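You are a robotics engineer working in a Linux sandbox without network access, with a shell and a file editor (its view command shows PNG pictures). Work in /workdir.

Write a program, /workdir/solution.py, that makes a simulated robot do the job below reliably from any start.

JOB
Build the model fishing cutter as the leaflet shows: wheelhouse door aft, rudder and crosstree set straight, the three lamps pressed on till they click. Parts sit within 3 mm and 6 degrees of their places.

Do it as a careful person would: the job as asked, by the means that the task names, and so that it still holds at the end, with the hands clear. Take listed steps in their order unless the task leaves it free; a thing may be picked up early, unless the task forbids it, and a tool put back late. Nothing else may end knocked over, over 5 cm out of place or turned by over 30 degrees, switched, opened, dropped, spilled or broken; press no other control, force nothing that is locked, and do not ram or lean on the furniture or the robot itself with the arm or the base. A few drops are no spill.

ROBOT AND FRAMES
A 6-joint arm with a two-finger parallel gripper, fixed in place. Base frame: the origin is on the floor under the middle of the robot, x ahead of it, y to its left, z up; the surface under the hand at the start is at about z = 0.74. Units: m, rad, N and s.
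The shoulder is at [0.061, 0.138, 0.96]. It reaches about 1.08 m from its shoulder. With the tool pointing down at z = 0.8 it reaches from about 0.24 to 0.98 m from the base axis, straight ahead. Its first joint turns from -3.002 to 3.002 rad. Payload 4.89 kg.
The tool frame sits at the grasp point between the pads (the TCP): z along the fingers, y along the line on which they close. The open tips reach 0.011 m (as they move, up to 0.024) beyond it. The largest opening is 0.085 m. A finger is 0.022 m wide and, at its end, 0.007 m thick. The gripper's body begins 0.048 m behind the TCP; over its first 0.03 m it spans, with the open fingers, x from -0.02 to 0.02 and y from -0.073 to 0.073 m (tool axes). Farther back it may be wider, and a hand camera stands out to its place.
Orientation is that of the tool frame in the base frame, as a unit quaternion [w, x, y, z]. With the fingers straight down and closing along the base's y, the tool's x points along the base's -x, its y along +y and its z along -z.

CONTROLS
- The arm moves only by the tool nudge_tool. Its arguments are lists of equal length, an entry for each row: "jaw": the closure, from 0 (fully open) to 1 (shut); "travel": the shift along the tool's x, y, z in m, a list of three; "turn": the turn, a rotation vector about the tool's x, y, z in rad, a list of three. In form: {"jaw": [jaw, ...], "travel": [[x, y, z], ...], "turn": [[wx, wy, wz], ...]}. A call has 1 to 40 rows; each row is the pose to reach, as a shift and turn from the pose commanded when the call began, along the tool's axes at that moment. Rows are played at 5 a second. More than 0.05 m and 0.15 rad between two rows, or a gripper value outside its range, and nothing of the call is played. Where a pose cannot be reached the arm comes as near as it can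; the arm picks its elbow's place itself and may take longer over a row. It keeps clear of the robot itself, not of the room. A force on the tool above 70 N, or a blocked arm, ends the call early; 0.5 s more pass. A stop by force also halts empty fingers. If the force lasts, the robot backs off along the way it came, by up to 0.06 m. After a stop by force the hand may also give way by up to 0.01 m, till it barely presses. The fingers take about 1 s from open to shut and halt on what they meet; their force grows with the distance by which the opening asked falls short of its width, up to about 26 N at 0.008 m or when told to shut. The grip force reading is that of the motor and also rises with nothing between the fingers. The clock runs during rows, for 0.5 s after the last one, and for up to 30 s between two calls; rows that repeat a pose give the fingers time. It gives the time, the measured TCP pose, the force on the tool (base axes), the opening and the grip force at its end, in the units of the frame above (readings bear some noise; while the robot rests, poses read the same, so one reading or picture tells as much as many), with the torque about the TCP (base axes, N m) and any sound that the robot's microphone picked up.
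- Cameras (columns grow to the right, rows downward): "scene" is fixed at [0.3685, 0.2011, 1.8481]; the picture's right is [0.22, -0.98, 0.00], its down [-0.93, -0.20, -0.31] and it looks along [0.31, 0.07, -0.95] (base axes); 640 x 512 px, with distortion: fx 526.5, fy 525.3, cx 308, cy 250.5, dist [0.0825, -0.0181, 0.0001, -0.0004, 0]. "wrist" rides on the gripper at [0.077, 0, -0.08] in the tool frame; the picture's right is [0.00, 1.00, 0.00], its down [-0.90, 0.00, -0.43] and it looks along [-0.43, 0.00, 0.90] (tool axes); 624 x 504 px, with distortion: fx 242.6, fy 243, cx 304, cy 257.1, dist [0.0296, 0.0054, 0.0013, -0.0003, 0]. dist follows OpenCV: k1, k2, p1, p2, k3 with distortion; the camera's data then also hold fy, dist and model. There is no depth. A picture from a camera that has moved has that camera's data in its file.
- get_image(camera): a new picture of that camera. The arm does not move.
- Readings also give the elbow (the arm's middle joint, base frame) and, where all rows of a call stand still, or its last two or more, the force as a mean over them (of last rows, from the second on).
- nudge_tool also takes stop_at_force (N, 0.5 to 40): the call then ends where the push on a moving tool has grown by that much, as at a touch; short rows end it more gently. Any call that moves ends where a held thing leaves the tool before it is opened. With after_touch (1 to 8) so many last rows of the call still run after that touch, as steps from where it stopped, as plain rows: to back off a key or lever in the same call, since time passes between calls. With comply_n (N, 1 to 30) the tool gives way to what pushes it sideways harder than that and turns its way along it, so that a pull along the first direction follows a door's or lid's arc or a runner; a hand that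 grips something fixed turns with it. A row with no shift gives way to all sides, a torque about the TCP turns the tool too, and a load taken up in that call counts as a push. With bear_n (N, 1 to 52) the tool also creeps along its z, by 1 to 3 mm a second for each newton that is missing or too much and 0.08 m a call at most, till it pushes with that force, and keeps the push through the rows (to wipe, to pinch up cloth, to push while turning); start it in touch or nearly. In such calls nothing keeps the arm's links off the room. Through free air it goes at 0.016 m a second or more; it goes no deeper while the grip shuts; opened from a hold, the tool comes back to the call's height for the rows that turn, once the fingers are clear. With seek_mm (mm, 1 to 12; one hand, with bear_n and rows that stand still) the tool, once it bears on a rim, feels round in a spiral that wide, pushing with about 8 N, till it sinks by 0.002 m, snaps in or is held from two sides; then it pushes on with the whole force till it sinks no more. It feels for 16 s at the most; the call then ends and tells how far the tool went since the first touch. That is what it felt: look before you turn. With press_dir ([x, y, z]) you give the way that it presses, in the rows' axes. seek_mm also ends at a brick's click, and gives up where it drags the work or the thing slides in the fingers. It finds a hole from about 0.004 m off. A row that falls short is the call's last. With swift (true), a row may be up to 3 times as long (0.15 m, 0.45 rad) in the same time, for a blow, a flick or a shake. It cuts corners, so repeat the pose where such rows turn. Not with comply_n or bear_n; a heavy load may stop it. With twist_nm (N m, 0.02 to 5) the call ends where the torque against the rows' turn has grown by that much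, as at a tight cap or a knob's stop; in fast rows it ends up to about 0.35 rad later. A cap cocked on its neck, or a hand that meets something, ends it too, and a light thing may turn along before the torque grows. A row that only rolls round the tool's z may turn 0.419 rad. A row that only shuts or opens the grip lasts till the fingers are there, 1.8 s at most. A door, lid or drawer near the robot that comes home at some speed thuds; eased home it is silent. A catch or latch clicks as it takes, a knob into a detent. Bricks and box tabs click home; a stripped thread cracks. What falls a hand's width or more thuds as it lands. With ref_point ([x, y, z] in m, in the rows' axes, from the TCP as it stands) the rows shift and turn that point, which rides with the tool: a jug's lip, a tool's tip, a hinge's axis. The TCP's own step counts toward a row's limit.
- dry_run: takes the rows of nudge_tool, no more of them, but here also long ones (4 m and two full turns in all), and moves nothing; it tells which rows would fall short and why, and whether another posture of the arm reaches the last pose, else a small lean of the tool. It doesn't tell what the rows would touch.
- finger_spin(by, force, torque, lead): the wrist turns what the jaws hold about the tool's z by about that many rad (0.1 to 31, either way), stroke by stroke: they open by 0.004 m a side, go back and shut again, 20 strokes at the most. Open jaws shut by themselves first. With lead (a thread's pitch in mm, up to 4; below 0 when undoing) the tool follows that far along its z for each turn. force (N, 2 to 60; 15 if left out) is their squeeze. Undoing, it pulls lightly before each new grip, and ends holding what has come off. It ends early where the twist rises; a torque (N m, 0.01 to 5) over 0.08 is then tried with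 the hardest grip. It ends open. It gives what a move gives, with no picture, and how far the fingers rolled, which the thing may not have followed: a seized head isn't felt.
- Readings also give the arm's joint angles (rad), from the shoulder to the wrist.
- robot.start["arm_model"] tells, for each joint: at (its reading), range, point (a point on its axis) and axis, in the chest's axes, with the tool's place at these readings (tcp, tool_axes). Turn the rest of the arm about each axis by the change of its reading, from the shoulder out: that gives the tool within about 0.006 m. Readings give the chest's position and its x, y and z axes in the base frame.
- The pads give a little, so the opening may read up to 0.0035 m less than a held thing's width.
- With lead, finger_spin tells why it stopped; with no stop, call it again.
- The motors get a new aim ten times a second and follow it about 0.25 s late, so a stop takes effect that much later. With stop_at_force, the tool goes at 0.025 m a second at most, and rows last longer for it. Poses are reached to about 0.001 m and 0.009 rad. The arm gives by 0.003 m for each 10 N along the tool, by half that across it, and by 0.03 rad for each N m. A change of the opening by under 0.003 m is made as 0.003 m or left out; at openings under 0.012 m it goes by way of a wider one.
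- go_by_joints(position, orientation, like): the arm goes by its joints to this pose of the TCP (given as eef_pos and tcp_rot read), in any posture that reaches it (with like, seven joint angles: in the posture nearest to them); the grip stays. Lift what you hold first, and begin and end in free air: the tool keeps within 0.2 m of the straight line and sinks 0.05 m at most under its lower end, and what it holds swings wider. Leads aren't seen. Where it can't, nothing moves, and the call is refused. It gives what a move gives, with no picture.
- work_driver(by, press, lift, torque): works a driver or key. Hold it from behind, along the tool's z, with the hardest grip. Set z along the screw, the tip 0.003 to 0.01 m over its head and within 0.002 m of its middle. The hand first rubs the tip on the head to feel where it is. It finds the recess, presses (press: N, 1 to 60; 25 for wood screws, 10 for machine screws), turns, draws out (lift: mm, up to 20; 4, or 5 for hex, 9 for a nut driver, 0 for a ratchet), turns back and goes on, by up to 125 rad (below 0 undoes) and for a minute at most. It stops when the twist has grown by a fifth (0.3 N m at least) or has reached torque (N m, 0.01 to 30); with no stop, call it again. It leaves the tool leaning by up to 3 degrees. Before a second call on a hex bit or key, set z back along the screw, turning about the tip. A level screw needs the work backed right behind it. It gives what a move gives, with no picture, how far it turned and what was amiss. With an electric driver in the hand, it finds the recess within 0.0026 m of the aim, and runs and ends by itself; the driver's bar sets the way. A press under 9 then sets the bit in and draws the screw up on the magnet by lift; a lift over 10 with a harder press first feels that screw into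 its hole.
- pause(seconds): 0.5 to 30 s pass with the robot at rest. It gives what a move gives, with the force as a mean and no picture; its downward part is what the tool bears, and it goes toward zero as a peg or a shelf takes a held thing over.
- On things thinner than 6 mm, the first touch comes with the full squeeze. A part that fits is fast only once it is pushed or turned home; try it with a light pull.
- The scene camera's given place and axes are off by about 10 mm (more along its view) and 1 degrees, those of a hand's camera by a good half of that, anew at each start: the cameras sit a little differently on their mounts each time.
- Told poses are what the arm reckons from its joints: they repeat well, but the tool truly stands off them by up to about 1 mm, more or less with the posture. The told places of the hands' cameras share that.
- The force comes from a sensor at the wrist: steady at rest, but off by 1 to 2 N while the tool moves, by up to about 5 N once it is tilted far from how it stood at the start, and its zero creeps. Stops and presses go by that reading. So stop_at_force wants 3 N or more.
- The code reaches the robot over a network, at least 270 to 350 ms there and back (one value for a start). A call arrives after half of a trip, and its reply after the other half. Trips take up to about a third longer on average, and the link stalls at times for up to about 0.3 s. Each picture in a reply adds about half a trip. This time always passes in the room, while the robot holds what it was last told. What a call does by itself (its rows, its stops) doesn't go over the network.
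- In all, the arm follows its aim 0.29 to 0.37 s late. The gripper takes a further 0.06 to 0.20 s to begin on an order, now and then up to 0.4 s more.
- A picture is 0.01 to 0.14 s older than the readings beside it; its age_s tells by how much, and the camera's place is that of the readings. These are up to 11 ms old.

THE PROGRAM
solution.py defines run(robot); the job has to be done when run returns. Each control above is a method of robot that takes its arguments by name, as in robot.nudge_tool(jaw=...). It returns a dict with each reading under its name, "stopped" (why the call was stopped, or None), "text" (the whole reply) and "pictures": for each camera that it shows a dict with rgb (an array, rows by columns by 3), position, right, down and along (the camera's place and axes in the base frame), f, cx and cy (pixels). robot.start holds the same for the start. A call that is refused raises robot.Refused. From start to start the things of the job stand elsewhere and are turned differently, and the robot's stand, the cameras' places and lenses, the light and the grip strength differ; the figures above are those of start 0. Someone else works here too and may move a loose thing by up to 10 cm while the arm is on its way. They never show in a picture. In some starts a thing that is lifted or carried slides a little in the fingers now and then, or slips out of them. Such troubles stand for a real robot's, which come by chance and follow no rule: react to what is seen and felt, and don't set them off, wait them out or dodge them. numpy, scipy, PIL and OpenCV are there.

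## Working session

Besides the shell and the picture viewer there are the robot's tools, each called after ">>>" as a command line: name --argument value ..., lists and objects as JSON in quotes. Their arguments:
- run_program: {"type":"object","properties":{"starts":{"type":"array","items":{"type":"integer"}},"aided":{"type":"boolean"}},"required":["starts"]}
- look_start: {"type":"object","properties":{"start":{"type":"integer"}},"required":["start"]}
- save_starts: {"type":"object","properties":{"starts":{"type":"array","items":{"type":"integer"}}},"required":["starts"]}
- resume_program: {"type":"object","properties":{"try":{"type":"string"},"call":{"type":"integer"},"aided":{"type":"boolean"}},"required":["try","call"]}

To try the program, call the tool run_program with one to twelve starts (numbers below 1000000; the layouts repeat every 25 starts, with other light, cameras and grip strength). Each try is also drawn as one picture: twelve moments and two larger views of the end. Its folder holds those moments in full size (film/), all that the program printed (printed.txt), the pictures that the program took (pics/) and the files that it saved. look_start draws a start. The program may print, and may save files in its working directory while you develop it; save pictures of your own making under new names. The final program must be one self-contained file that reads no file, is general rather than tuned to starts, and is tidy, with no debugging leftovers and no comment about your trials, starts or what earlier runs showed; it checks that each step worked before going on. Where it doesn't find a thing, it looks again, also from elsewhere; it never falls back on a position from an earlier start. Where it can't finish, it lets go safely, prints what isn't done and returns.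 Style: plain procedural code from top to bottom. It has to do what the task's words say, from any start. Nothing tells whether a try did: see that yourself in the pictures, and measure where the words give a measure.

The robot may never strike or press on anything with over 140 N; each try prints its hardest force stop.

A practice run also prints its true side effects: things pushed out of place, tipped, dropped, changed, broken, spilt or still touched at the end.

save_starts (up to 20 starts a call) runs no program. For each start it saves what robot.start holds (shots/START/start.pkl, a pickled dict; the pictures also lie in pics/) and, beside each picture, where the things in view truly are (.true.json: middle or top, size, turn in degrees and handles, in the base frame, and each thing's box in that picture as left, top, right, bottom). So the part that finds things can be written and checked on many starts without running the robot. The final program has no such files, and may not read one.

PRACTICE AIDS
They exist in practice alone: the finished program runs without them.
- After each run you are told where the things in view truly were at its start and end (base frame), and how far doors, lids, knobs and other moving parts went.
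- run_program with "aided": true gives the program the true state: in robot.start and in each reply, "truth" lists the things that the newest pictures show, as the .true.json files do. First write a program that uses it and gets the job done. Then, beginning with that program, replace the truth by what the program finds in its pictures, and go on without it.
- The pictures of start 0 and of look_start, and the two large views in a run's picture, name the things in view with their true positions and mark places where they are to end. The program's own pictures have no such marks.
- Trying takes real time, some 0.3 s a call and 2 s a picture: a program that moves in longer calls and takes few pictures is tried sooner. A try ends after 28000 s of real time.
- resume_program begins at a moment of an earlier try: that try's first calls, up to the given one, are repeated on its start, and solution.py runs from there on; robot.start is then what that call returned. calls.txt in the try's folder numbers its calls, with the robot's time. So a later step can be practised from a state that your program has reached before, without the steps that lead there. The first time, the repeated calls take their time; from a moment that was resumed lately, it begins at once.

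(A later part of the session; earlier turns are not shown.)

```bash
cd /workdir/dev; cat p4_plan.py p7_build.py
```

```text
# ---------------------------------------------------------------- how each part may be held


def grip(axis, x, z, width, lowest=1.5, cost=0.0):
    """The pads close along this axis of the part, round a point of it, and stay so far above its foot."""
    return dict(frame=pose((x, 0, z), axis), width=width, lowest=lowest, cost=cost)


ACROSS, ALONG, ENDWISE = (0, 0, 0), (0, 0, np.pi / 2), (np.pi / 2, 0, 0)
LAMP_GRIPS = [grip(ACROSS, 0, 18.5, 14.6), grip(ENDWISE, 0, 11.65, 23.3, cost=1)]
GRIPS = {"casing": [grip(ACROSS, 6, 14, 56), grip(ENDWISE, 0, 10, 20, cost=3)]
         + [grip((0, 0, a), 32, 33, 8, 22, cost=8) for a in np.arange(4) * np.pi / 4],
         "wheelhouse": [grip(ACROSS, 0, 33, 49.5), grip(ALONG, 0, 33, 48, cost=0.5), grip(ENDWISE, 0, 20, 40.2, cost=3)],
         "roof": [grip(ACROSS, 0, 5, 58), grip(ALONG, 0, 5, 56, cost=0.2)],
         "funnel": [grip(ACROSS, 0, 36, 20), grip(ACROSS, 0, 22, 20, cost=0.5), grip(ENDWISE, 0, 24, 48, cost=3)],
         "hatch": [grip(ACROSS, 0, 12, 56, 8.5), grip(ALONG, 0, 12, 50, 8.5, 0.2)]
         + [grip((0, 0, a), 0, 25, 11, 17, cost=3) for a in np.arange(4) * np.pi / 4],
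         "box": [grip(ACROSS, 0, 17, 48, 7), grip(ALONG, 0, 17, 28, 7, 0.2), grip(ENDWISE, 0, 11.5, 23, cost=3)],
         "capstan": [grip(ACROSS, 0, 20, 24), grip(ENDWISE, 0, 12.5, 25, cost=3)],
         "crosstree": [grip(ALONG, 0, 5, 14), grip(ACROSS, 0, 5, 68, cost=0.2), grip(ENDWISE, 0, 4.35, 8.7, cost=3)],
         "lifebuoy": [grip(ACROSS, 0, 5, 33, 1.0)],
         "red lamp": LAMP_GRIPS, "green lamp": LAMP_GRIPS, "yellow lamp": LAMP_GRIPS,
         "main mast": [grip(ACROSS, 0, 94, 11.5)],
         "mizzen mast": [grip(ACROSS, 0, 101, 11.6)] + [grip((0, 0, a), 0, 130, 5.8, cost=4) for a in np.arange(1, 4) * np.pi / 4],
         "flag": [grip(ACROSS, 0, 20, 14), grip(ALONG, -17.7, 18, 49.5, cost=3)],
         "rudder": [grip(ACROSS, -8, 12, 11.6, 3.5), grip(ALONG, -10.9, 12, 30.8, 3.5, 3)]}
OPEN_TO_TAKE, OPEN_TO_LEAVE, STAND_OFF, MOST_LEAN = 15.0, 9.0, 50.0, 1.12


def backed(T, by):
    return T @ pose((0, 0, -by))


def lean(T):
    return np.arccos(np.clip(-T[..., 2, 2], -1, 1))


def seated_hand(body, hold, width, lowest, ups):
    """Raises a hand, given in the part's axes, till its pads clear what the part rests on."""
    tip = tip_reach(width)
    hand = backed(hold, tip - 10)
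    for up in ups:
        floor = lowest if up[2] > 0.99 else (body["corners"] @ up).min() + 1.2
        hand = shifted(hand, up * max(0, floor - (carry(hand, [(-11, 0, tip), (11, 0, tip)]) @ up).min()))
    middle = carry(inverse(hand), hold[:3, 3])
    return hand if abs(middle[0]) < 10 and middle[2] < tip + 1.5 else None


def best_end(places, hand, width, opening, rise, points):
    """The place at which this hold leaves the arm most reach and the fingers most room, as (cost, place)."""
    ranked, shut, opened = [], hand_with(width), hand_with(min(width + opening, FULL_WIDTH))
    for P in places:
        T = P @ hand
        way = [T, backed(T, STAND_OFF), shifted(T, UP * rise)]
        if all(reachable(W) for W in way) and over_table(T, shut) > 0.3:
            _, stretch, roll = posture(way[1])
            ranked.append((0.15 * roll ** 2 + (max(0, stretch - 770) / 25) ** 2, P, way))
    best = (np.inf, None)
    for cost, P, way in sorted(ranked, key=lambda r: r[0]):
        if cost < best[0]:
            gap = min([clearance(way[0], shut, points)] + [clearance(W, opened, points) for W in way])
            if gap > 1:
                best = min(best, (cost + (max(0, 6 - gap) / 4) ** 2, P), key=lambda b: b[0])
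    return best


def upright_holds(places, hold):
    """Those of the places at which the pads close most nearly level and the hand comes from above."""
    hands = places @ hold
    slope = np.abs(hands[:, 2, 1]) + 9 * (lean(hands) > MOST_LEAN)
    return places[slope < min(slope.min() + 0.05, 0.3)]


def plan_hold(item, start, ends, rise, lean_cost):
    """The best way to hold the item on its way from the start to one of the ends, or None."""
    kind, points, best = item["kind"], obstacles(item), dict(cost=np.inf)
    alike, pitches = np.array(ALIKE[kind]), np.radians(sorted(np.arange(-172.5, 181, 7.5), key=abs))
    firsts, lasts = start @ alike, np.vstack([end @ alike for end in ends])
    for choice, pitch, side in itertools.product(GRIPS[kind], pitches, turns(1 + len(alike) % 2)):
        hold, width = choice["frame"] @ side @ pose(turn=(0, pitch, 0)) @ pose(turn=(np.pi, 0, 0)), choice["width"]
        starts, stops = upright_holds(firsts, hold), upright_holds(lasts, hold)
        if not len(starts) or not len(stops):
            continue
        cost = 3 * lean(starts[0] @ hold) ** 2 + lean_cost * lean(stops[0] @ hold) ** 2 + choice["cost"]
        hand = seated_hand(item["shape"], hold, width, choice["lowest"], [starts[0][2, :3], stops[0][2, :3]])
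        if hand is None or cost > best["cost"]:
            continue
        take_cost, take = best_end(starts, hand, width, OPEN_TO_TAKE, 35, points)
        if cost + take_cost < best["cost"]:
            leave_cost, leave = best_end(stops, hand, width, OPEN_TO_LEAVE, rise + 12, points)
            if cost + take_cost + leave_cost < best["cost"]:
                turned = inverse(start) @ take
                best = dict(cost=cost + take_cost + leave_cost, hand=turned @ hand, width=width, end=leave @ inverse(turned))
    return best if best["cost"] < np.inf else None


def free_spots(item, count):
    """Spots on the table, in easy reach and with room round them."""
    spots = table_grid(30)
    radius = length(spots - state["shoulder"][:2])
    spots = spots[(inside_table(spots) > 55) & (radius > 430) & (radius < 800)]
    room = np.minimum(KDTree(obstacles(item)[:, :2]).query(spots)[0] - item["shape"]["radius"], 110)
    score = room - 0.04 * length(spots - where(item)[:2, 3]) + 10 * CHANCE.normal(size=len(spots))
    return spots[np.argsort(-score)[:count]]


def on_table(spots, rest):
    return [pose((x, y, state["table"]), (0, 0, a)) @ rest for x, y in spots for a in np.arange(8) * np.pi / 4]


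def plan_regrip(item, seat, depth):
    """A move to a free spot, best one from which the part can then be taken to its seat. Returns None if there is none."""
    spots, best = free_spots(item, 2), (np.inf, None)
    for rest in rests(item["kind"]):
        if plan_hold(item, where(item), on_table(spots, rest), 20, 3):
            for end in on_table(spots, rest):
                plan = plan_hold(item, where(item), [end], 20, 3)
                onward = plan and plan["cost"] < best[0] and plan_hold(item, plan["end"], [seat], depth, 12)
                if plan:
                    cost = plan["cost"] + (onward["cost"] if onward else 100 + 20 * CHANCE.random())
                    best = min(best, (cost, plan), key=lambda b: b[0])
    return best[1]

# ---------------------------------------------------------------- taking and fitting one part

IN_HAND, SLID = np.array([1.2, 0.3, 0.5, 0.01, 0.02, 0.01]), np.array([4, 0.3, 4, 0.02, 0.15, 0.02])
ON_SEAT, HULL_PLAY = np.array([1.5, 1.5, 1, 0.025, 0.025, 0.06]), (1.5, 1.5, 0.5, 0, 0, 0.006)


def is_round(item):
    return len(ALIKE[item["kind"]]) > 4


def step_of(item):
    name = next(name for name, other in state["kit"].items() if other is item)
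    _, carrier, at, depth = next(step for step in STEPS if step[0] == name)
    return state["kit"][carrier], at, depth


def seat_of(item):
    """Where the part belongs, in the axes of what carries it."""
    carrier, at, _ = step_of(item)
    twist = heading(state["kit"]["hull"]["pose"]) - heading(where(carrier))
    return pose(at, (0, 0, twist * is_round(carrier)))


def places_for(item):
    """Poses off the table at which a part may be: on its way onto its seat, or in the rack."""
    carrier, _, depth = step_of(item)
    places = [shifted(where(carrier) @ seat_of(item), UP * rise) for rise in (0, depth)]
    return places + [where(state["kit"]["rack"]) @ T for kind, T in RACKED.items() if kind == item["kind"]]


def off_seat(item):
    """How far the part is from its seat: sideways, upward, in tilt and in heading."""
    misses = [inverse(where(step_of(item)[0]) @ seat_of(item)) @ where(item) @ S for S in ALIKE[item["kind"]]]
    miss = min(misses, key=lambda T: length(turn_of(T)))
    return length(miss[:2, 3]), miss[2, 3], np.arccos(min(miss[2, 2], 1)), abs(heading(miss)) * (not is_round(item))


def attach(item, carrier):
    item.update(pose=inverse(where(carrier)) @ where(item) if carrier else where(item), on=carrier)


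def lose(item, why):
    item.update(pose=where(item), on=None, lost=True)
    raise Mishap(why)


def check_base(view, base):
    """Trues the hull's or the rack's pose on a near view. Returns whether it is still there."""
    last = base["pose"]
    share = fit([view], [base], [(base, HULL_PLAY)], (7, 5, 3, 2, 1.5))[0]
    if share < 0.6:
        base["pose"] = last
        share = refit([view], base, FLAT * (6, 6, 0, 0, 0, 0.04), 8)
    log("  base", base["kind"], round(share, 2), six(inverse(last) @ base["pose"]))  # DEV
    if share < 0.5:
        base.update(pose=last, lost=True)
    return not base["lost"]


def base_of(item):
    return item if item["on"] is None else base_of(item["on"])


def take(item, plan):
    """Looks at the part from near by and grips it."""
    width = min(plan["width"] + OPEN_TO_TAKE, FULL_WIDTH)
    if not go(backed(where(item) @ plan["hand"], STAND_OFF), width):
        raise Mishap("the hand did not reach the part")
    view, expected, last = look(), where(item), item["pose"]
    if item["on"] and not check_base(view, base_of(item)):
        raise Mishap("what the part stands on has moved")
    resting = item["on"] is None and carry(last, item["shape"]["corners"])[:, 2].min() < state["table"] + 3
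    spread = np.array([3, 3, 0.3, 0, 0, 0.1]) if resting else ON_SEAT
    share = refit([view], item, spread, 1)
    if share < 0.6:
        item["pose"] = last
        share = refit([view], item, 2 * spread, 10)
    log("  close", item["kind"], round(share, 2), six(inverse(last) @ item["pose"])); draw(view, [item], "close")  # DEV
    if share < SEEN:
        item["pose"] = last
        lose(item, f"the {item['kind']} is not where it was")
    change = inverse(expected @ plan["hand"]) @ where(item) @ plan["hand"]
    if length(change[:3, 3]) > 6 or length(turn_of(change)) > 0.2:
        raise Mishap(f"the {item['kind']} has shifted")
    grasp = where(item) @ plan["hand"]
    slide(backed(grasp, 22), 20)
    slide(grasp, 4, stop_at_force=6)
    if length(grasp[:3, 3] - state["hand"][:3, 3]) < 3:
        set_width(0)
        if abs(state["width"] - plan["width"] + 0.5) < 3:
            hold, off = inverse(plan["hand"]), carry(inverse(state["hand"]), grasp[:3, 3])
            item.update(pose=shifted(hold, off * (1, 0, 1)), on="hand")
            state.update(held=item, grip=state["width"])
            return
        set_width(width)
    slide(backed(grasp, STAND_OFF), 12)
    item["fell"] = True
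    lose(item, f"the fingers missed the {item['kind']}")


def lift(item, carrier):
    """Draws the part off what carried it, or up from the table."""
    rise = 35 if carrier is None or carrier["kind"] == "rack" else step_of(item)[2] + 15
    way = UP if carrier is None else where(item)[:3, 2] * np.sign(where(item)[2, 2])
    slide(drawn_in(shifted(state["hand"], way * rise)), 8 if carrier is None else 4)


def sight(item, carrier):
    """Sees how the part lies in the fingers and where its seat is. Returns whether the hull is still there."""
    view, last = look(), item["pose"]
    if carrier and not check_base(view, base_of(carrier)):
        return False
    if carrier and carrier["on"]:
        share = refit([view], carrier, ON_SEAT * (1 if "mast" in carrier["kind"] else 0.4), 1, (5, 3, 2, 1.5))
        log("  carrier", carrier["kind"], round(share, 2), six(carrier["pose"]))  # DEV
    share = refit([view], item, IN_HAND, 1, (5, 3, 2, 1.5))
    near, moved = item["pose"], length(carry(item["pose"], item["shape"]["middle"]) - carry(last, item["shape"]["middle"]))
    log("  hover", item["kind"], round(share, 2), six(item["pose"] @ inverse(last)), round(moved, 1))  # DEV
    if share < 0.55 or moved > 1.5:
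        item["pose"] = last
        wide = refit([view], item, SLID, 20)
        log("  slid?", round(wide, 2), six(item["pose"] @ inverse(last)))  # DEV
        if wide < share + 0.06:
            item["pose"] = near
    draw(view, [item] + [carrier] * bool(carrier), "hover")  # DEV
    return True


def above(item, goal):
    """How far the held part's lower end is from its place at the goal, along the base axes."""
    foot = np.array([0, 0, 0 if goal[2, 2] > 0 else item["shape"]["corners"][:, 2].max()])
    return carry(where(item), foot) - carry(goal, foot)


def lower(item, goal, depth, force):
    """Lowers the held part till it bears with the force: slowly at the seat's mouth and at its bottom."""
    off = above(item, goal)
    level, levels = off[2], []
    while level > -4 - force / 2:
        level -= 1 if level < 6 or abs(level - depth) < 5 else 3.5
        levels.append(level)
    sideways = off * (1, 1, 0) * (off[2] > depth + 1)
    play([shifted(state["hand"], UP * (level - off[2]) - sideways) for level in levels or [off[2]]], stop_at_force=force)
    log("  lowered", above(item, goal), force, state["sounds"])  # DEV
    return above(item, goal)[2]


def push_home(item, goal, depth):
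    """Lowers the part into its seat, feeling for the way in if it lands on the rim. Returns whether it went in."""
    is_lamp, state["sounds"] = "lamp" in item["kind"], ""
    enough = 5 if is_lamp else min(depth / 2, 3)
    height = lower(item, goal, depth, 4)
    for _ in range(2):
        if height > enough:
            play([state["hand"]] * 2, bear_n=8, seek_mm=3, press_dir=(-state["hand"][2, :3]).tolist())
            log("  sought", above(item, goal))  # DEV
            height = above(item, goal)[2]
            if enough < height < depth - 1.5:
                height = lower(item, goal, depth, 4)
    if is_lamp and height <= enough and "click" not in state["sounds"]:
        lower(item, goal, depth, 25)
    item["clicked"] = "click" in state["sounds"]
    return height <= enough


def let_go(item, carrier, goal):
    """Opens the fingers, backs off and sees how the part has come to rest."""
    state["held"] = None
    item.update(pose=goal, on=None)
    attach(item, carrier)
    set_width(state["grip"] + OPEN_TO_LEAVE)
    slide(backed(state["hand"], STAND_OFF), 10)
    view, last = look(), item["pose"]
    if carrier and not check_base(view, base_of(carrier)):
        raise Mishap("the hull has moved")
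    share = refit([view], item, ON_SEAT if carrier else FLAT * (3, 3, 0, 0, 0, 0.1), 1, (5, 3, 2, 1.5))
    log("  placed", item["kind"], round(share, 2), six(inverse(last) @ item["pose"])); draw(view, [item], "placed")  # DEV
    if share < SEEN:
        item.update(pose=last, fell=True)
        lose(item, f"the {item['kind']} did not stay")


def put(item, carrier, seat, depth):
    """Brings the held part to a pose on the carrier, or on the table, and leaves it there. Returns whether it did."""

    def goal():
        return where(carrier) @ seat if carrier else seat

    def hand_for(rise):
        return shifted(goal(), UP * rise) @ inverse(item["pose"])

    for attempt in range(4):
        if carrier and is_lost(carrier):
            search([carrier])
        if not reachable(hand_for(depth + 8)) or clearance(hand_for(0), hand_with(state["width"]), obstacles()) < -1:
            return False
        if length(hand_for(depth + 8)[:3, 3] - state["hand"][:3, 3]) > 25:
            go(drawn_in(hand_for(depth + 33)))
        slide(hand_for(depth + 8), 12)
        if not sight(item, carrier):
            continue
        slide(hand_for(depth + 4), 4)
        if push_home(item, goal(), depth) if depth else lower(item, goal(), 0, 4) < 6:
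            let_go(item, carrier, goal())
            return True
        slide(shifted(state["hand"], UP * max(depth + 8 - above(item, goal())[2], 5)), 4)
    return False


def set_aside(item):
    """Puts the held part down: back in the rack, or on a free spot of the table."""
    hand, rack = inverse(item["pose"]), state["kit"]["rack"]
    if item["kind"] in RACKED and put(item, rack, RACKED[item["kind"]], 22):
        return
    spots, points = free_spots(item, 3), obstacles()
    for rest in sorted(rests(item["kind"]), key=lambda T: -T[2, 2]):
        places = upright_holds(np.vstack([T @ np.array(ALIKE[item["kind"]]) for T in on_table(spots, rest)]), hand)
        place = best_end(places, hand, state["grip"], OPEN_TO_LEAVE, 20, points)[1]
        if place is not None and put(item, None, place, 0):
            return
    spot = hand_at(np.r_[spots[0], state["table"]], -UP, 0)
    body = hand_with(state["width"], item, item["pose"])
    go(shifted(spot, UP * (40 - over_table(spot, body))))
    slide(shifted(state["hand"], -UP * 50), 2, stop_at_force=4)
    item.update(pose=where(item), on=None, lost=True, fell=True)
    state["held"] = None
    set_width(state["grip"] + 2 * OPEN_TO_TAKE)
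    slide(backed(state["hand"], 70), 12)


def press(item):
    """Presses a lamp down with the shut fingertips."""
    top, points = carry(where(item), (0, 0, 23.3)), obstacles(item)
    out = unit((top - state["shoulder"]) * (1, 1, 0))
    for tilt, roll in itertools.product((0, 0.2, 0.4, 0.6), (0, 0.8, -0.8, 1.6, -1.6)):
        T = backed(hand_at(top, tilt * out - UP, roll), tip_reach(0))
        if reachable(shifted(T, UP * 30)) and clearance(shifted(T, -UP * 3), hand_with(0), points) > 1.5:
            go(shifted(T, UP * 30), 0)
            slide(shifted(T, UP * 10), 10)
            state["sounds"] = ""
            slide(shifted(T, -UP * 22), 1, stop_at_force=35)
            log("  pressed", state["hand"][:3, 3] - T[:3, 3], state["sounds"])  # DEV
            item["clicked"] = "click" in state["sounds"]
            slide(shifted(T, UP * 30), 8)
            return


def fit_part(item):
    """Brings one part to its seat, and begins anew after each mishap."""
    carrier, _, depth = step_of(item)
    nudged = pressed = 0
    for attempt in range(12):
        log("==", item["kind"], "attempt", attempt); snapshot(item)  # DEV
        try:
            search([carrier, item])
            sideways, height, tilt, twist = off_seat(item)
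            engaged = sideways < 4 and tilt < 0.15 and -4 < height < depth - 1
            log("  off seat", np.round([sideways, height, tilt, twist], 2), item["clicked"])  # DEV
            if engaged:
                attach(item, carrier)
            if engaged and "lamp" in item["kind"]:
                if item["clicked"] or pressed > 1 and height < 1.5:
                    return
                pressed += 1
                press(item)
                continue
            if engaged and sideways < 2.8 and abs(height) < 2.5 and tilt < 0.09 and twist < 0.06:
                return
            plan = plan_hold(item, where(item), [where(carrier) @ seat_of(item)], depth, 12)
            direct, plan = plan is not None, plan or plan_regrip(item, where(carrier) @ seat_of(item), depth)
            log_plan(item, plan, direct)  # DEV
            if plan is None:
                item["fell"] = True
                lose(item, f"there is no room to grip the {item['kind']}")
            seat, stood_on = inverse(where(carrier)) @ plan["end"], item["on"]
            take(item, plan)
            if direct and engaged and nudged < 2:
                nudged += 1
                slide(shifted(where(carrier) @ seat, UP * max(height, 1)) @ inverse(item["pose"]), 2, stop_at_force=10)
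                push_home(item, where(carrier) @ seat, depth)
                let_go(item, carrier, where(carrier) @ seat)
                continue
            lift(item, stood_on)
            if not (put(item, carrier, seat, depth) if direct else put(item, None, plan["end"], 0)):
                set_aside(item)
        except Mishap as mishap:
            log("!! mishap:", mishap)  # DEV
            slide(drawn_in(shifted(state["hand"], UP * 30)), 10)
    raise GiveUp(f"the {item['kind']} would not go in its place")


# ---------------------------------------------------------------- the job


def inspect():
    """Looks at the finished boat from all sides, and returns the names of the parts that are not as they should be."""
    hull, wrong = state["kit"]["hull"], []
    views = look_round(carry(hull["pose"], (-120, 0, 130)), 230) + look_round(carry(hull["pose"], (80, 0, 130)), 230)
    fit(views, [hull], [(hull, HULL_PLAY)])
    for name, *_ in STEPS:
        item = state["kit"][name]
        last, showing = item["pose"], best_views(views, item, 4)
        share = refit(showing, item, ON_SEAT, 1, (5, 3, 2, 1.5)) if showing else 1
        if share < 0.55:
            item["pose"] = last
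            share = refit(showing, item, ON_SEAT * (1, 1, 1, 1, 1, 4), 10)
        sideways, height, tilt, twist = off_seat(item)
        log(" inspect", name, len(showing), round(share, 2), np.round([sideways, height, tilt, twist], 2))  # DEV
        if share < 0.3:
            item.update(pose=where(item["on"]) @ last, on=None, lost=True, fell=True)
        if share < 0.3 or sideways > 2.8 or abs(height) > 2.5 or tilt > 0.09 or twist > 0.07:
            wrong.append(name)
    return wrong


def begin(robot):
    kit = {name: thing(name, np.eye(4)) for name in ("hull", "leaflet", "rack")}
    kit.update({name: thing(name.replace("upper ", ""), np.eye(4)) for name, *_ in STEPS})
    for name, item in kit.items():
        item.update(dict(pose=RACKED[name], on=kit["rack"]) if name in RACKED else dict(lost=True))
    state.update(robot=robot, kit=kit, camera=thing("camera", CAMERA_MOUNT, "hand"), table=740.0, gain=np.ones(3, np.float32),
                 shoulder=np.array(robot.start["chest position"]) * 1000 + (60, 0, 0), offset=np.zeros(3),
                 held=None, jaw=0.0, sounds="")
    note(robot.start)


def run(robot):
    robot = counting(robot)  # DEV
    begin(robot)
    open_steps, reason = [step[0] for step in STEPS], "it is not as it should be"
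    try:
        if restore(open_steps):  # DEV
            pass  # DEV
        else:  # DEV
            survey()  # DEDENT
        for _ in range(3):
            while open_steps:
                fit_part(state["kit"][open_steps[0]])
                open_steps.pop(0)
            open_steps = inspect()
            if not open_steps:
                break
    except (GiveUp, Mishap, robot.Refused) as error:
        reason = str(error)
    try:
        if state["held"]:
            set_aside(state["held"])
        go(drawn_in(shifted(state["hand"], UP * max(0, state["table"] + 330 - state["hand"][2, 3]))))
    except (GiveUp, Mishap, robot.Refused) as error:
        print(f"Could not draw back: {error}.")
    print(f"Not done ({reason}): {', '.join(open_steps)}." if open_steps else "The cutter is built.")
    report()  # DEV
```

```bash
cd /workdir/dev; cat p5_find.py p6_survey.py p9_dev.py
```

```text
# ---------------------------------------------------------------- finding things by their colours

FLAT = np.array([1, 1, 0, 0, 0, 1])
SEEN, FOUND = 0.42, 0.55


def outline_table(views):
    spots = [np.zeros((0, 2))]
    for view in views:
        rgb = cv2.blur(view["rgb"], (3, 3))
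        green = (rgb[..., 1] > 1.12 * rgb[..., 0]) & (rgb[..., 1] > 1.1 * rgb[..., 2]) & (rgb[..., 1] > 50)
        _, label, stats, _ = cv2.connectedComponentsWithStats(cv2.erode(green.astype(np.uint8), np.ones((3, 3))))
        uv = np.argwhere((label > 0) & (stats[label, 4] > 2500))[::5, ::-1]
        if len(uv):
            spots.append(at_height(view, uv, state["table"])[:, :2])
    if len(spots) == 1:
        raise GiveUp("the table does not show")
    state["corners"] = cv2.boxPoints(cv2.minAreaRect(np.float32(np.vstack(spots)))).astype(float)
    state["sides"] = ConvexHull(state["corners"]).equations


def inside_table(spots):
    return -(np.asarray(spots)[..., :2] @ state["sides"][:, :2].T + state["sides"][:, 2]).max(-1)


def table_grid(spacing):
    spans = (np.arange(low, high, spacing) for low, high in zip(state["corners"].min(0), state["corners"].max(0)))
    spots = np.stack(np.meshgrid(*spans), -1).reshape(-1, 2)
    return spots[inside_table(spots) > 0]


def tones(rgb):
    """Brightness and two colour differences: shade changes mainly the first."""
    return np.asarray(rgb, np.float32) @ np.float32([[1 / 3, 1, 0], [1 / 3, -1, -1], [1 / 3, 0, 1]])


def misfit(seen, wanted):
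    bright, red, blue = np.moveaxis(seen - wanted, -1, 0)
    bright = bright - np.clip(bright, -50 - 0.4 * wanted[..., 0], 50)
    tolerance = 13 + 0.22 * np.hypot(wanted[..., 1], wanted[..., 2])
    return 1 - np.exp(-(bright / 30) ** 2 - (red ** 2 + blue ** 2) / tolerance ** 2)


def paint(item):
    """Random points on the open surface of the item and of what it carries: place, normal and tone."""
    rows = []
    for part in [item] + riders(item):
        body, T = part["shape"], inverse(where(item)) @ where(part)
        triangles = np.vstack([s["triangles"] for s in body["solids"]])
        owner = np.concatenate([np.full(len(s["triangles"]), k) for k, s in enumerate(body["solids"])])
        normals = np.cross(triangles[:, 1] - triangles[:, 0], triangles[:, 2] - triangles[:, 0])
        area = length(normals) * np.isfinite(body["colours"][owner, 0])
        pick = CHANCE.choice(len(area), int(area.sum() * 150 / item["shape"]["radius"] ** 2), p=area / area.sum())
        points = np.sum(CHANCE.dirichlet((1, 1, 1), len(pick))[:, :, None] * triangles[pick], 1)
        inside = np.array([s["corners"].mean(0) for s in body["solids"]])[owner[pick]]
        normals = unit(normals[pick]) * np.sign(np.sum(normals[pick] * (points - inside), 1))[:, None]
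        free = (body["planes"] @ np.c_[points + 0.02 * normals, np.ones(len(pick))].T).max(1).min(0) > 0
        rows.append(np.c_[carry(T, points), normals @ T[:3, :3].T, tones(body["colours"][owner[pick]])][free])
    return CHANCE.permutation(np.vstack(rows))[:400]


def explain(view):
    """Notes for each pixel how far off the known things lie, and how little it looks like them."""
    h, w = view["rgb"].shape[:2]
    grid = np.stack(np.meshgrid(np.arange(1, w + 1, 3), np.arange(1, h + 1, 3)), -1)
    directions = rays(view, grid)
    depth, colour, owner = cast(view, directions, known() + view["fingers"])
    beyond = (owner < 0) & (inside_table(eye(view) + directions * depth[:, None]) < 5)
    layers = np.float32(np.c_[tones(colour), depth, beyond]).reshape(grid.shape[:2] + (5,)).repeat(3, 0).repeat(3, 1)[:h, :w]
    view["tones"], view["depth"] = tones(view["rgb"]), layers[..., 3]
    near = [np.roll(layers[..., :3], by, (0, 1)) for by in ((0, 0), (2, 2), (-2, 2), (2, -2), (-2, -2))]
    view["surprise"] = np.where(layers[..., 4], 0.6, np.min([misfit(view["tones"], tone) for tone in near], 0))


def probe(view, points):
    """Whether the view shows each point, and the surprise and the tone there."""
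    uv = pixels(view, points)
    shown = in_picture(view, uv)
    u, v = np.moveaxis(np.where(shown[..., None], uv + 0.5, 0).astype(int), -1, 0)
    surprise = view["surprise"][v, u]
    shown &= (view["depth"][v, u] > length(points - eye(view)) - 3) & np.isfinite(surprise)
    return shown, np.where(shown, surprise, 0), view["tones"][v, u]


def likeness(views, samples, poses):
    """For each pose: how much better the part there explains the views than the known things do."""
    points = samples[:, :3] @ poses[:, :3, :3].transpose(0, 2, 1) + poses[:, None, :3, 3]
    normals = samples[:, 3:6] @ poses[:, :3, :3].transpose(0, 2, 1)
    gain = np.zeros(len(poses))
    for view in views:
        some = np.flatnonzero(in_picture(view, pixels(view, points[:, :12])).any(1))
        shown, surprise, tone = probe(view, points[some])
        sight = eye(view) - points[some]
        weight = shown * np.maximum(np.sum(normals[some] * unit(sight), -1), 0) * 300 / length(sight)
        gain[some] += np.mean(weight * (surprise - misfit(tone, samples[:, 6:])), 1)
    return gain


def climb(views, samples, T, spread):
    """A random search for the likeliest pose near T. Returns its likeness and the pose."""
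    about = samples[:, :3].mean(0)
    for scale in (1, 1, 0.7, 0.5, 0.3, 0.2):
        poses = np.array([T] + [displaced(T, about, step) for step in CHANCE.normal(size=(60, 6)) * spread * scale])
        score = likeness(views, samples, poses)
        T = poses[score.argmax()]
    return score.max(), T


@functools.lru_cache(None)
def rests(kind):
    """The ways in which a part can lie on a flat top at height 0, the steadiest first."""
    body, downs = SHAPES[kind], []
    planes, middle = ConvexHull(body["corners"]).equations, skin(body).mean(0)
    heights = -(planes[:, :3] @ middle + planes[:, 3])
    for i in np.argsort(heights):
        steady = np.max(planes[:, :3] @ (middle + planes[i, :3] * heights[i]) + planes[:, 3]) < 1e-3 and heights[i] < 52
        if steady and all(down @ S[:3, :3] @ planes[i, :3] < 0.8 for down in downs for S in ALIKE[kind]):
            downs.append(planes[i, :3])
    lying = [pose(turn=Rotation.align_vectors([-UP], [down])[0].as_rotvec()) for down in downs]
    return [shifted(T, -UP * carry(T, body["corners"])[:, 2].min()) for T in lying]


def guesses(views, item, ways, on_deck=False):
    """The likeliest poses of the item, resting in one of these ways on the table or the deck, best first."""
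    body, samples, found = item["shape"], paint(item), []
    spacing = np.clip(body["radius"] / 5, 5, 30)
    spots, floor, free = table_grid(spacing), state["table"], FLAT
    if on_deck:
        x, y, _ = carry(inverse(state["kit"]["hull"]["pose"]), np.c_[spots, 0 * spots[:, 0]]).T
        spots, floor, free = spots[np.abs(y) < np.interp(x, *np.transpose(RAIL)[:2], -1, -1)], floor + 86, 1
    for rest in ways:
        upper = samples[samples[:, 3:6] @ rest[2, :3] > -0.3]
        middle = carry(rest, upper[upper[:, 3:6] @ rest[2, :3] > 0.3, :3]).mean(0)
        points = np.c_[spots, np.full(len(spots), floor + middle[2])]
        shown, surprise = np.sum([probe(view, points)[:2] for view in views], 0)
        seeds = points[np.argsort(-surprise / (shown + 0.5))[:min(500, np.sum(surprise > 0.3 * shown + 0.1))]]
        turned = [pose(turn=(0, 0, a)) @ shifted(rest, -middle) for a in np.arange(16) * np.pi / 8]
        poses = np.tile(turned, (len(seeds), 1, 1))
        poses[:, :3, 3] += np.repeat(seeds, len(turned), 0)
        score, middles = likeness(views, upper[:40], poses), poses[:, :3, :3] @ body["middle"] + poses[:, :3, 3]
        for _ in range(4):
            if score.max(initial=0) > 0:
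                best = score.argmax()
                found.append(climb(views, samples, poses[best], free * np.r_[[0.6 * spacing] * 3, [0.25] * 3]) + (free,))
                score[length(middles - middles[best]) < body["radius"]] = 0
    return sorted((guess for guess in found if guess[0] > 0.02), key=lambda guess: -guess[0])


def match(views, item, found):
    """Fits the item's edges at each guess, turned every way. Keeps the best pose and returns the share of edges found."""
    body, samples, best = item["shape"], paint(item), (0, 0, item["pose"], None, None)
    slack = max(body["radius"] / 12, 3)
    reaches = (20, 14, 10, 7) * bool(slack > 8) + (5, 3, 2, 1.5)
    for (_, T, free), quarter in itertools.product([guess for guess in found[:6] if guess[0] > 0.4 * found[0][0]], range(4)):
        spread = free * np.r_[[slack] * 3, [0.15] * 3]
        score, item["pose"] = climb(views, samples, displaced(T, body["middle"], np.r_[0, 0, 0, UP * quarter * np.pi / 2]), spread)
        showing = best_views(views, item, 4)
        if score > 0.45 * found[0][0] and showing:
            share = np.mean(fit(showing, [item] + riders(item), [(item, 1.5 * spread)], reaches))
            log("      ", item["kind"], round(score, 2), round(share, 2), six(item["pose"]))  # DEV
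            best = max(best, (share + 0.3 * score / found[0][0], share, item["pose"], showing, spread), key=lambda b: b[0])
    _, share, item["pose"], showing, spread = best
    for _ in range(3):
        if slack > 8 and 0 < share < FOUND + 0.1:
            share = refit(showing, item, 0.7 * spread, 5, reaches)
    return share


def locate(views, item):
    """Looks for a lost thing in the views: first the way it usually lies, then every way and on the deck too."""
    kind, last = item["kind"], item["pose"]
    for view in views:
        explain(view)
    share = 0
    if not item["fell"] and kind not in RACKED:
        share = match(views, item, guesses(views, item, rests(kind)[:1] if "lamp" in kind else [np.eye(4)]))
    if share < FOUND and kind in GRIPS:
        found = guesses(views, item, rests(kind)) + guesses(views, item, rests(kind), on_deck=True)
        for T in [last] + places_for(item):
            found.append(climb(views, paint(item), T, np.array([3, 3, 6, 0.1, 0.1, 0.2])) + (1,))
        share = match(views, item, sorted((guess for guess in found if guess[0] > 0.02), key=lambda guess: -guess[0]))
    item["lost"] = share < FOUND
    if item["lost"]:
        item["pose"] = last
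    log(" locate", kind, round(share, 2), six(item["pose"]))  # DEV


def calibrate(views, guess):
    """Finds the hull's pose and the camera's true seat on the hand from views at several rolls of the hand."""
    hull, camera = thing("plain hull", guess), state["camera"]
    samples = paint(hull)
    for view in views:
        explain(view)
    for along, turn in itertools.product((0, 20, -20), turns(2)):
        camera["pose"] = CAMERA_MOUNT @ pose((0, 0, along))
        seen = [climb([view], samples, guess @ turn, FLAT * (20, 20, 0, 0, 0, 0.1))[1] for view in views]
        slopes = np.vstack([np.c_[np.eye(2), -view["hand"][:2, :2]] for view in views])
        x, y, dx, dy = np.linalg.lstsq(slopes, np.concatenate([T[:2, 3] for T in seen]), rcond=None)[0]
        hull["pose"] = pose((x, y, state["table"]), (0, 0, np.angle(sum(np.exp(1j * heading(T)) for T in seen))))
        camera["pose"] = shifted(camera["pose"], (dx, dy, 0))
        share = fit(views, [hull], [(camera, MOUNT_PLAY), (hull, (15, 15, 1, 0, 0, 0.1))], (24, 20, 16, 12, 10, 8, 6, 4, 3, 2))[0]
        log("  calibrate", round(share, 2), np.round([dx, dy]))  # DEV
        if share > FOUND:
            return hull["pose"]
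    camera["pose"] = CAMERA_MOUNT
    return None

# ---------------------------------------------------------------- looking over the table


def polar(bearing, radius, z):
    return state["shoulder"] * (1, 1, 0) + (radius * np.cos(bearing), radius * np.sin(bearing), z)


def free_width():
    return None if state["held"] else FULL_WIDTH


def look_over(turn):
    """Views of the whole table. Each further turn takes them from other places."""
    bearings = [b for b in np.radians(np.arange(-150, 150, 2)) if inside_table(polar(b, 700, 0)) > 0] or [-1, 1]
    near, far = ((570, 0), (830, 1.5)) if turn % 2 == 0 else ((620, -2.6), (850, -1.5))
    views = []
    for (radius, roll), shares in ((near, (0.83, 0.5, 0.17)), (far, (0.15, 0.38, 0.62, 0.85))):
        for share in shares:
            point = polar(np.interp(share, (0, 1), (bearings[0], bearings[-1])) + 0.04 * turn, radius, state["table"] + 295)
            go(drawn_in(hand_at(point + UP * 110 * bool(state["held"]), -UP, roll)), free_width())
            views.append(look())
    return views


def facing(target, pointing, roll, distance):
    """A hand pose from which the camera has the target in the open part of its picture."""
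    T = hand_at(target, pointing, roll)
    for _ in range(3):
        T = hand_at(target - T[:3, :3] @ carry(CAMERA_MOUNT, (0, -0.15 * distance, distance)), pointing, roll)
    return drawn_in(T)


def look_round(target, distance=260):
    """Views of one place from four sides."""
    held, points, views = state["held"], obstacles(), []
    body = hand_with(free_width() or state["width"], held, held and held["pose"])
    out = unit((target - state["shoulder"]) * (1, 1, 0))
    left = np.cross(UP, out)
    for roll, tilt in ((2.5, 0 * out), (0.8, 0.45 * left), (-0.8, 0.45 * out), (-2.5, -0.45 * left)):
        for farther in range(0, 200, 30):
            T = facing(target, tilt - UP, roll, distance + farther)
            if reachable(T) and clearance(T, body, points) > 25 and over_table(T, body) > 70:
                go(T, free_width())
                views.append(look())
                break
    return views


def take_stock(views):
    """Checks the things on the table against the views, and looks in them for those that are lost."""
    for item in known():
        showing = best_views(views, item, 3) if item["on"] is None and item["kind"] != "leaflet" else []
        if showing:
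            last = item["pose"]
            share = np.mean(fit(showing, [item] + riders(item), [(item, FLAT * (2, 2, 0, 0, 0, 0.05))]))
            log(" stock", item["kind"], len(showing), round(share, 2))  # DEV
            if share < SEEN:
                item.update(pose=last, lost=True)
    for item in sorted(state["kit"].values(), key=lambda item: (item["kind"] != "hull", -item["shape"]["radius"])):
        if item["lost"] and (item["kind"] == "hull" or not state["kit"]["hull"]["lost"]):
            locate(views, item)


def search(wanted, views=()):
    """Looks till the wanted things are found: round the place where one was last, then all over the table."""
    views = list(views)
    for turn in range(4):
        missing = [item for item in wanted if is_lost(item)]
        if not missing:
            return
        if turn == 0 and not views:
            views = look_round(np.r_[where(missing[0])[:2, 3], state["table"] + 40], 300)
        elif turn > 0:
            views = views[-11:] + look_over(turn - 1 + (len(views) > 4))
        take_stock(views)
    missing = [item["kind"] for item in wanted if is_lost(item)]
    if missing:
        raise GiveUp("not found: " + ", ".join(missing))


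def survey():
    """Finds the hull, trues the camera on it, and then finds everything else."""
    hull, leaflet, rack = (state["kit"][name] for name in ("hull", "leaflet", "rack"))
    scene = make_view(state["robot"].start["pictures"]["scene"])
    balance([scene])
    outline_table([scene])
    for turn in range(3):
        views = look_over(turn)
        state["gain"] *= balance(views)
        outline_table(views)
        for item in (hull, leaflet, rack):
            for view in views:
                explain(view)
            found = guesses(views, item, [np.eye(4)])
            item.update(pose=found[0][1] if found else item["pose"], lost=not found)
        around = [] if hull["lost"] else look_round(carry(hull["pose"], (0, 0, 82)))
        hull["lost"] = leaflet["lost"] = rack["lost"] = True
        place = calibrate(around, hull["pose"]) if len(around) > 2 else None
        if place is not None:
            views += around
            hull.update(pose=place, lost=False)
            fit(views, [hull], [(state["camera"], MOUNT_PLAY), (hull, (5, 5, 1, 0, 0, 0.05))], (3, 2, 1.5, 1.5))
            state["table"] = hull["pose"][2, 3]
            log(" hull", six(hull["pose"]), "camera", six(inverse(CAMERA_MOUNT) @ state["camera"]["pose"]), state["gain"])  # DEV
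            outline_table(views)
            return search(list(state["kit"].values()), views)
    raise GiveUp("not found: hull")

# DEV ------------------------------------------------------------
import pickle, time, os
np.set_printoptions(precision=2, suppress=True, linewidth=220)
DEV = dict(calls=0, t=0, notes=[], file=None, t0=time.time())
RESUME = None
def log(*a):
    if DEV["file"] is None: DEV["file"] = open("log.txt", "w")
    print("%4d %4.0f" % (DEV["calls"], DEV["t"]), *a, file=DEV["file"], flush=True)
    if str(a[0]).startswith("!!"): DEV["notes"].append(" ".join(map(str, (DEV["calls"],) + a)))
def log_play(reply, end, n, options):
    DEV["t"] = reply["time"]
    log("   play", n, {k: v for k, v in options.items() if k != "press_dir"} or "", (state["hand"][:3, 3] - end[:3, 3]).round(1), np.round(reply["ft_force"], 1), round(state["width"], 1), reply["stopped"] or "",
        [l for l in reply["text"].splitlines() if "heard" in l] or "", reply.get("heard") or "")
def log_plan(item, plan, direct):
    log("  plan", direct, plan and (round(plan["cost"], 2), plan["width"], "lean", np.degrees([lean(where(item) @ plan["hand"]), lean(plan["end"] @ plan["hand"])]).round(), six(where(item))), "cpu", round(time.time() - DEV["t0"]))
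def keep(view, picture):
    view["n"] = DEV["calls"]; view["raw"] = picture["rgb"]
    pickle.dump(dict(view={k: view[k] for k in ("raw", "hand", "lens", "dist")}, state=frozen(), truth=DEV.get("truth")), open("v%04d.pkl" % view["n"], "wb"))
def frozen():
    names = {id(t): n for n, t in state["kit"].items()}
    d = {k: v for k, v in state.items() if k not in ("robot", "kit", "camera", "held")}
    d["camera"] = state["camera"]["pose"]; d["held"] = names.get(id(state["held"]))
    d["kit"] = {n: dict({k: v for k, v in t.items() if k not in ("shape", "on")}, on=names.get(id(t["on"]), t["on"])) for n, t in state["kit"].items()}
    return d
def thaw(d):
    kit = {n: dict(t, shape=SHAPES[t["kind"]]) for n, t in d["kit"].items()}
    for t in kit.values(): t["on"] = kit.get(t["on"], t["on"])
    state.update({k: v for k, v in d.items() if k not in ("kit", "camera", "held")}, kit=kit, camera=thing("camera", d["camera"], "hand"), held=kit.get(d["held"]))
def snapshot(item):
    pickle.dump(dict(state=frozen(), name=[n for n, t in state["kit"].items() if t is item][0], calls=DEV["calls"]), open("s%04d.pkl" % DEV["calls"], "wb"))
def restore(open_steps):
    if RESUME is None: return False
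    d = pickle.loads(RESUME); thaw(d["state"]); DEV["calls"] = d["calls"]; note(state["robot"].start)
    del open_steps[:open_steps.index(d["name"])]
    return True
def draw(view, shown, name, k=2):
    im = cv2.resize(view["raw"], None, fx=k, fy=k, interpolation=cv2.INTER_CUBIC).copy()
    for t in shown:
        e = outline(view, t, known()); o, w = snap(view, e, 2)
        for p, a, b in zip(e["uv"], o, w):
            q = (p + 0.5) * k - 0.5
            cv2.circle(im, (int(q[0] * 8), int(q[1] * 8)), 7, (0, 0, 255) if (b > 0 and abs(a) < 1) else (255, 0, 255), -1, cv2.LINE_AA, 3)
    cv2.imwrite("o%04d_%s_%s.jpg" % (view["n"], name, shown[0]["kind"].replace(" ", "_")), im[:, :, ::-1])
def six(T): return np.r_[T[:3, 3], np.degrees(turn_of(T))].round(2)
class counting:
    def __init__(self, robot): self.robot = robot
    def __getattr__(self, name):
        a = getattr(self.robot, name)
        if name in ("nudge_tool", "get_image", "pause", "go_by_joints", "dry_run"):
            DEV["calls"] += 1
            def call(**k):
                r = a(**k); DEV["truth"] = r.get("truth"); return r
            return call
        return a
def report():
    print("; ".join(DEV["notes"])[-900:]); print("calls", DEV["calls"], "sim", round(DEV["t"]), "real", round(time.time() - DEV["t0"]))
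    pickle.dump(frozen(), open("end.pkl", "wb"))
```

```bash
cd /workdir; ls runs; ls runs/010_start11 | head -50; ls v | head -80; cat dev/h.py dev/lv.py dev/t17.py dev/t18.py dev/t19.py; ls start0/pics shots | head -50
```

```text
002_start1
003_start0
004_start11
005_start11
006_start11
007_start11
008_start11
009_start0
009_start1
009_start10
009_start11
009_start2
009_start3
009_start4
009_start5
009_start6
009_start7
009_start8
009_start9
010_start0
010_start11
010_start3
011_start0
calls.txt
end.pkl
film
film.png
log.txt
o0024_close_casing.jpg
o0040_close_casing.jpg
o0047_hover_casing.jpg
o0053_placed_casing.jpg
o0055_close_rudder.jpg
o0062_hover_rudder.jpg
o0067_placed_rudder.jpg
o0069_close_wheelhouse.jpg
o0076_hover_wheelhouse.jpg
o0081_placed_wheelhouse.jpg
o0083_close_funnel.jpg
o0090_hover_funnel.jpg
o0095_placed_funnel.jpg
o0097_close_roof.jpg
o0104_hover_roof.jpg
o0110_placed_roof.jpg
o0112_close_green_lamp.jpg
o0119_hover_green_lamp.jpg
o0124_placed_green_lamp.jpg
o0126_close_green_lamp.jpg
o0133_hover_green_lamp.jpg
o0140_placed_green_lamp.jpg
o0150_close_red_lamp.jpg
o0158_hover_red_lamp.jpg
o0165_placed_red_lamp.jpg
o0176_close_red_lamp.jpg
o0182_hover_red_lamp.jpg
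o0188_placed_red_lamp.jpg
o0198_close_hatch.jpg
o0205_hover_hatch.jpg
o0210_placed_hatch.jpg
o0212_close_box.jpg
o0219_hover_box.jpg
o0224_placed_box.jpg
o0226_close_capstan.jpg
o0233_hover_capstan.jpg
o0238_placed_capstan.jpg
o0240_close_box.jpg
o0247_hover_box.jpg
o0252_placed_box.jpg
o0254_close_lifebuoy.jpg
o0261_hover_lifebuoy.jpg
o0266_placed_lifebuoy.jpg
o0268_close_mizzen_mast.jpg
o0275_hover_mizzen_mast.jpg
a.png
b.png
leaf.png
m0.png
m1.png
import os
os.environ['OMP_NUM_THREADS']='1'; os.environ['OPENBLAS_NUM_THREADS']='1'
import pickle, sys, time, json, glob
_a=sys.argv; sys.argv=['x']; sys.path.insert(0,'/workdir/dev'); import mk; sys.argv=_a
open('/tmp/core.py','w').write(mk.src)
exec(compile(mk.src,'/tmp/core.py','exec'))
cv2.setNumThreads(1)
from geo import sheet
def log(*a):
    if VERBOSE or not str(a[0]).startswith('   '): print(*a,flush=True)
VERBOSE=bool(os.environ.get('V'))
NAMES={'cutter hull':'hull','engine casing':'casing','wheelhouse':'wheelhouse','wheelhouse roof':'roof','funnel':'funnel','fish hatch':'hatch','lifebuoy':'lifebuoy','fish box':'box','capstan':'capstan','main mast':'main mast','crosstree':'crosstree','mizzen mast':'mizzen mast','danish flag':'flag','rudder':'rudder','red side lamp':'red lamp','green side lamp':'green lamp'}
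def as_view(v,width=85.2):
    return dict(raw=v['raw'],rgb=np.float32(v['raw'])*state['gain'],hand=v['hand'],lens=v['lens'],dist=v['dist'],camera=state['camera'],fingers=[dict(shape=shape(finger_solids(width,0.8)),pose=np.eye(4),on='hand')])
def loadv(f):
    d=pickle.load(open(f,'rb')); thaw(d['state']); return as_view(d['view'],state['width'])
def overlay(v,shown,k=3,pad=15,box=None,reach=2):
    E=[outline(v,t,all_but(*shown)+shown) for t in shown]
    uv=np.vstack([e['uv'] for e in E]+[np.zeros((0,2))])
    if box is None:
        if len(uv)==0: uv=np.array([[100,100.]])
        lo=np.maximum(uv.min(0)-pad,0).astype(int); hi=(uv.max(0)+pad).astype(int)
    else: lo,hi=np.array(box[:2]),np.array(box[2:])
    im=cv2.resize(v['raw'][lo[1]:hi[1],lo[0]:hi[0]],None,fx=k,fy=k,interpolation=cv2.INTER_CUBIC).copy()
    for e in E:
        o,w=snap(v,e,reach)
        for p,a,b in zip(e['uv'],o,w):
            q=(p-lo+0.5)*k-0.5
            cv2.circle(im,(int(q[0]*8),int(q[1]*8)),8,(0,0,255) if (b>0 and abs(a)<1) else (255,0,255),-1,cv2.LINE_AA,3)
    return im
NAMES['masthead lamp']='yellow lamp'
def bbox_mid(t):
    c=t['shape']['corners']; return (c.min(0)+c.max(0))/2
def truth_of(d,t,view=None):
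    m=carry(where(t,view),bbox_mid(t))
    c=[u for u in d['truth'] or [] if NAMES.get(u['name'])==t['kind']]
    if not c: return None
    u=min(c,key=lambda u:length(np.array(u['centre'])*1000-m)); return np.array(u['centre'])*1000-m,u
import sys,re
f=sys.argv[1]; a=int(sys.argv[2]) if len(sys.argv)>2 else 0; b=int(sys.argv[3]) if len(sys.argv)>3 else 10**6
full='f' in sys.argv[4:]
import os
if not os.path.exists(f): f='/workdir/runs/%s/log.txt'%f
for l in open(f):
    n=int(l[:4])
    if not a<=n<=b: continue
    body=l[10:].rstrip()
    if body.startswith('      ') or body.startswith(' stock') and float(body.split()[-1])>0.55: continue
    if not full:
        if body.startswith('   play') and not ('stopped' in body or 'heard' in body or 'bear' in body): continue
        if body.startswith('  go') and float(body.split('spare')[1].split()[0])>=0: continue
        if body.startswith('  base') and float(body.split()[2])>0.7 and max(abs(float(x)) for x in re.findall(r'-?\d+\.?\d*',body.split('[')[1]))<1: continue
        if body.startswith('  off seat') and float(re.findall(r'-?\d+\.?\d*',body)[0])>30: continue
    body=body.replace('np.float64','').replace('array','').replace('the force on the tool changed by as much as was asked','F').replace("; the commanded pose now lies on the row's line, as far along as the tool got",'').replace('; the commanded pose is now the measured one','').replace('stop_at_force','saf')
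    body=re.sub(r' +',' ',body).replace('[ ','[').replace(' ]',']')
    print(n,body[:230])
exec(open('h.py').read())
for r in sys.argv[1:]:
    print(r); seen=set()
    for f in sorted(glob.glob('/workdir/runs/%s/o*_hover_*.jpg'%r)):
        n=f.split('/')[-1][1:5]; vf='/workdir/runs/%s/v%s.pkl'%(r,n)
        d=pickle.load(open(vf,'rb')); v=loadv(vf); it=state['held']; tr=truth_of(d,it,v); h=truth_of(d,state['kit']['hull'])
        if tr is None: print(n,it['kind'],'-'); continue
        print(n,it['kind'],'err',tr[0].round(1),'hand',(tr[0]@v['hand'][:3,:3]).round(1),'tilt',tr[1]['tilt'],'lean',round(np.degrees(lean(v['hand']))),'hull',h and h[0].round(1)[:2])
exec(open('h.py').read())
r=sys.argv[1]; last={}
for f in sorted(glob.glob('/workdir/runs/%s/v*.pkl'%r)):
    d=pickle.load(open(f,'rb')); out=[]
    for u in d['truth']:
        k=u['name']
        if k=='fish box': continue
        x=np.r_[np.array(u['centre'])*1000,u['yaw'],u['tilt']]
        if k in last and k in sys.argv[2:] and np.abs(x-last[k]).max()>1.5: out.append((k,x.round().tolist()))
        last[k]=x
    if out: print(f[-8:-4],out)
exec(open('h.py').read())
out=pickle.load(open('/workdir/runs/011_start0/hand.pkl','rb')); ims=[]
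for T,w,pic in out[:4]:
    v=make_view(pic); b=hand_with(w); k=2.4
    c=pixels(v,carry(T,(0,0,-90))); lo=(c-150).astype(int); lo=np.maximum(lo,0)
    im=cv2.resize(np.clip(pic['rgb'][lo[1]:lo[1]+300,lo[0]:lo[0]+300]/255.,0,1)**0.55*255,None,fx=k,fy=k,interpolation=cv2.INTER_CUBIC).clip(0,255).astype(np.uint8).copy()
    for so in b['solids']:
        q=((pixels(v,carry(T,so['corners']))-lo+0.5)*k).astype(np.int32)
        cv2.polylines(im,[cv2.convexHull(q)],True,(255,0,0),1,cv2.LINE_AA)
    ims.append(cv2.resize(im,(720,720)) if im.shape[:2]==(720,720) else np.pad(im,((0,720-im.shape[0]),(0,720-im.shape[1]),(0,0)))); print(w,carry(inverse(T),eye(v)).round())
sheet(ims,2,'a.png')
shots:
0
1
10
11
2
3
4
5
6
7
8
9

start0/pics:
000_scene.json
000_scene.png
000_wrist.json
000_wrist.png
```

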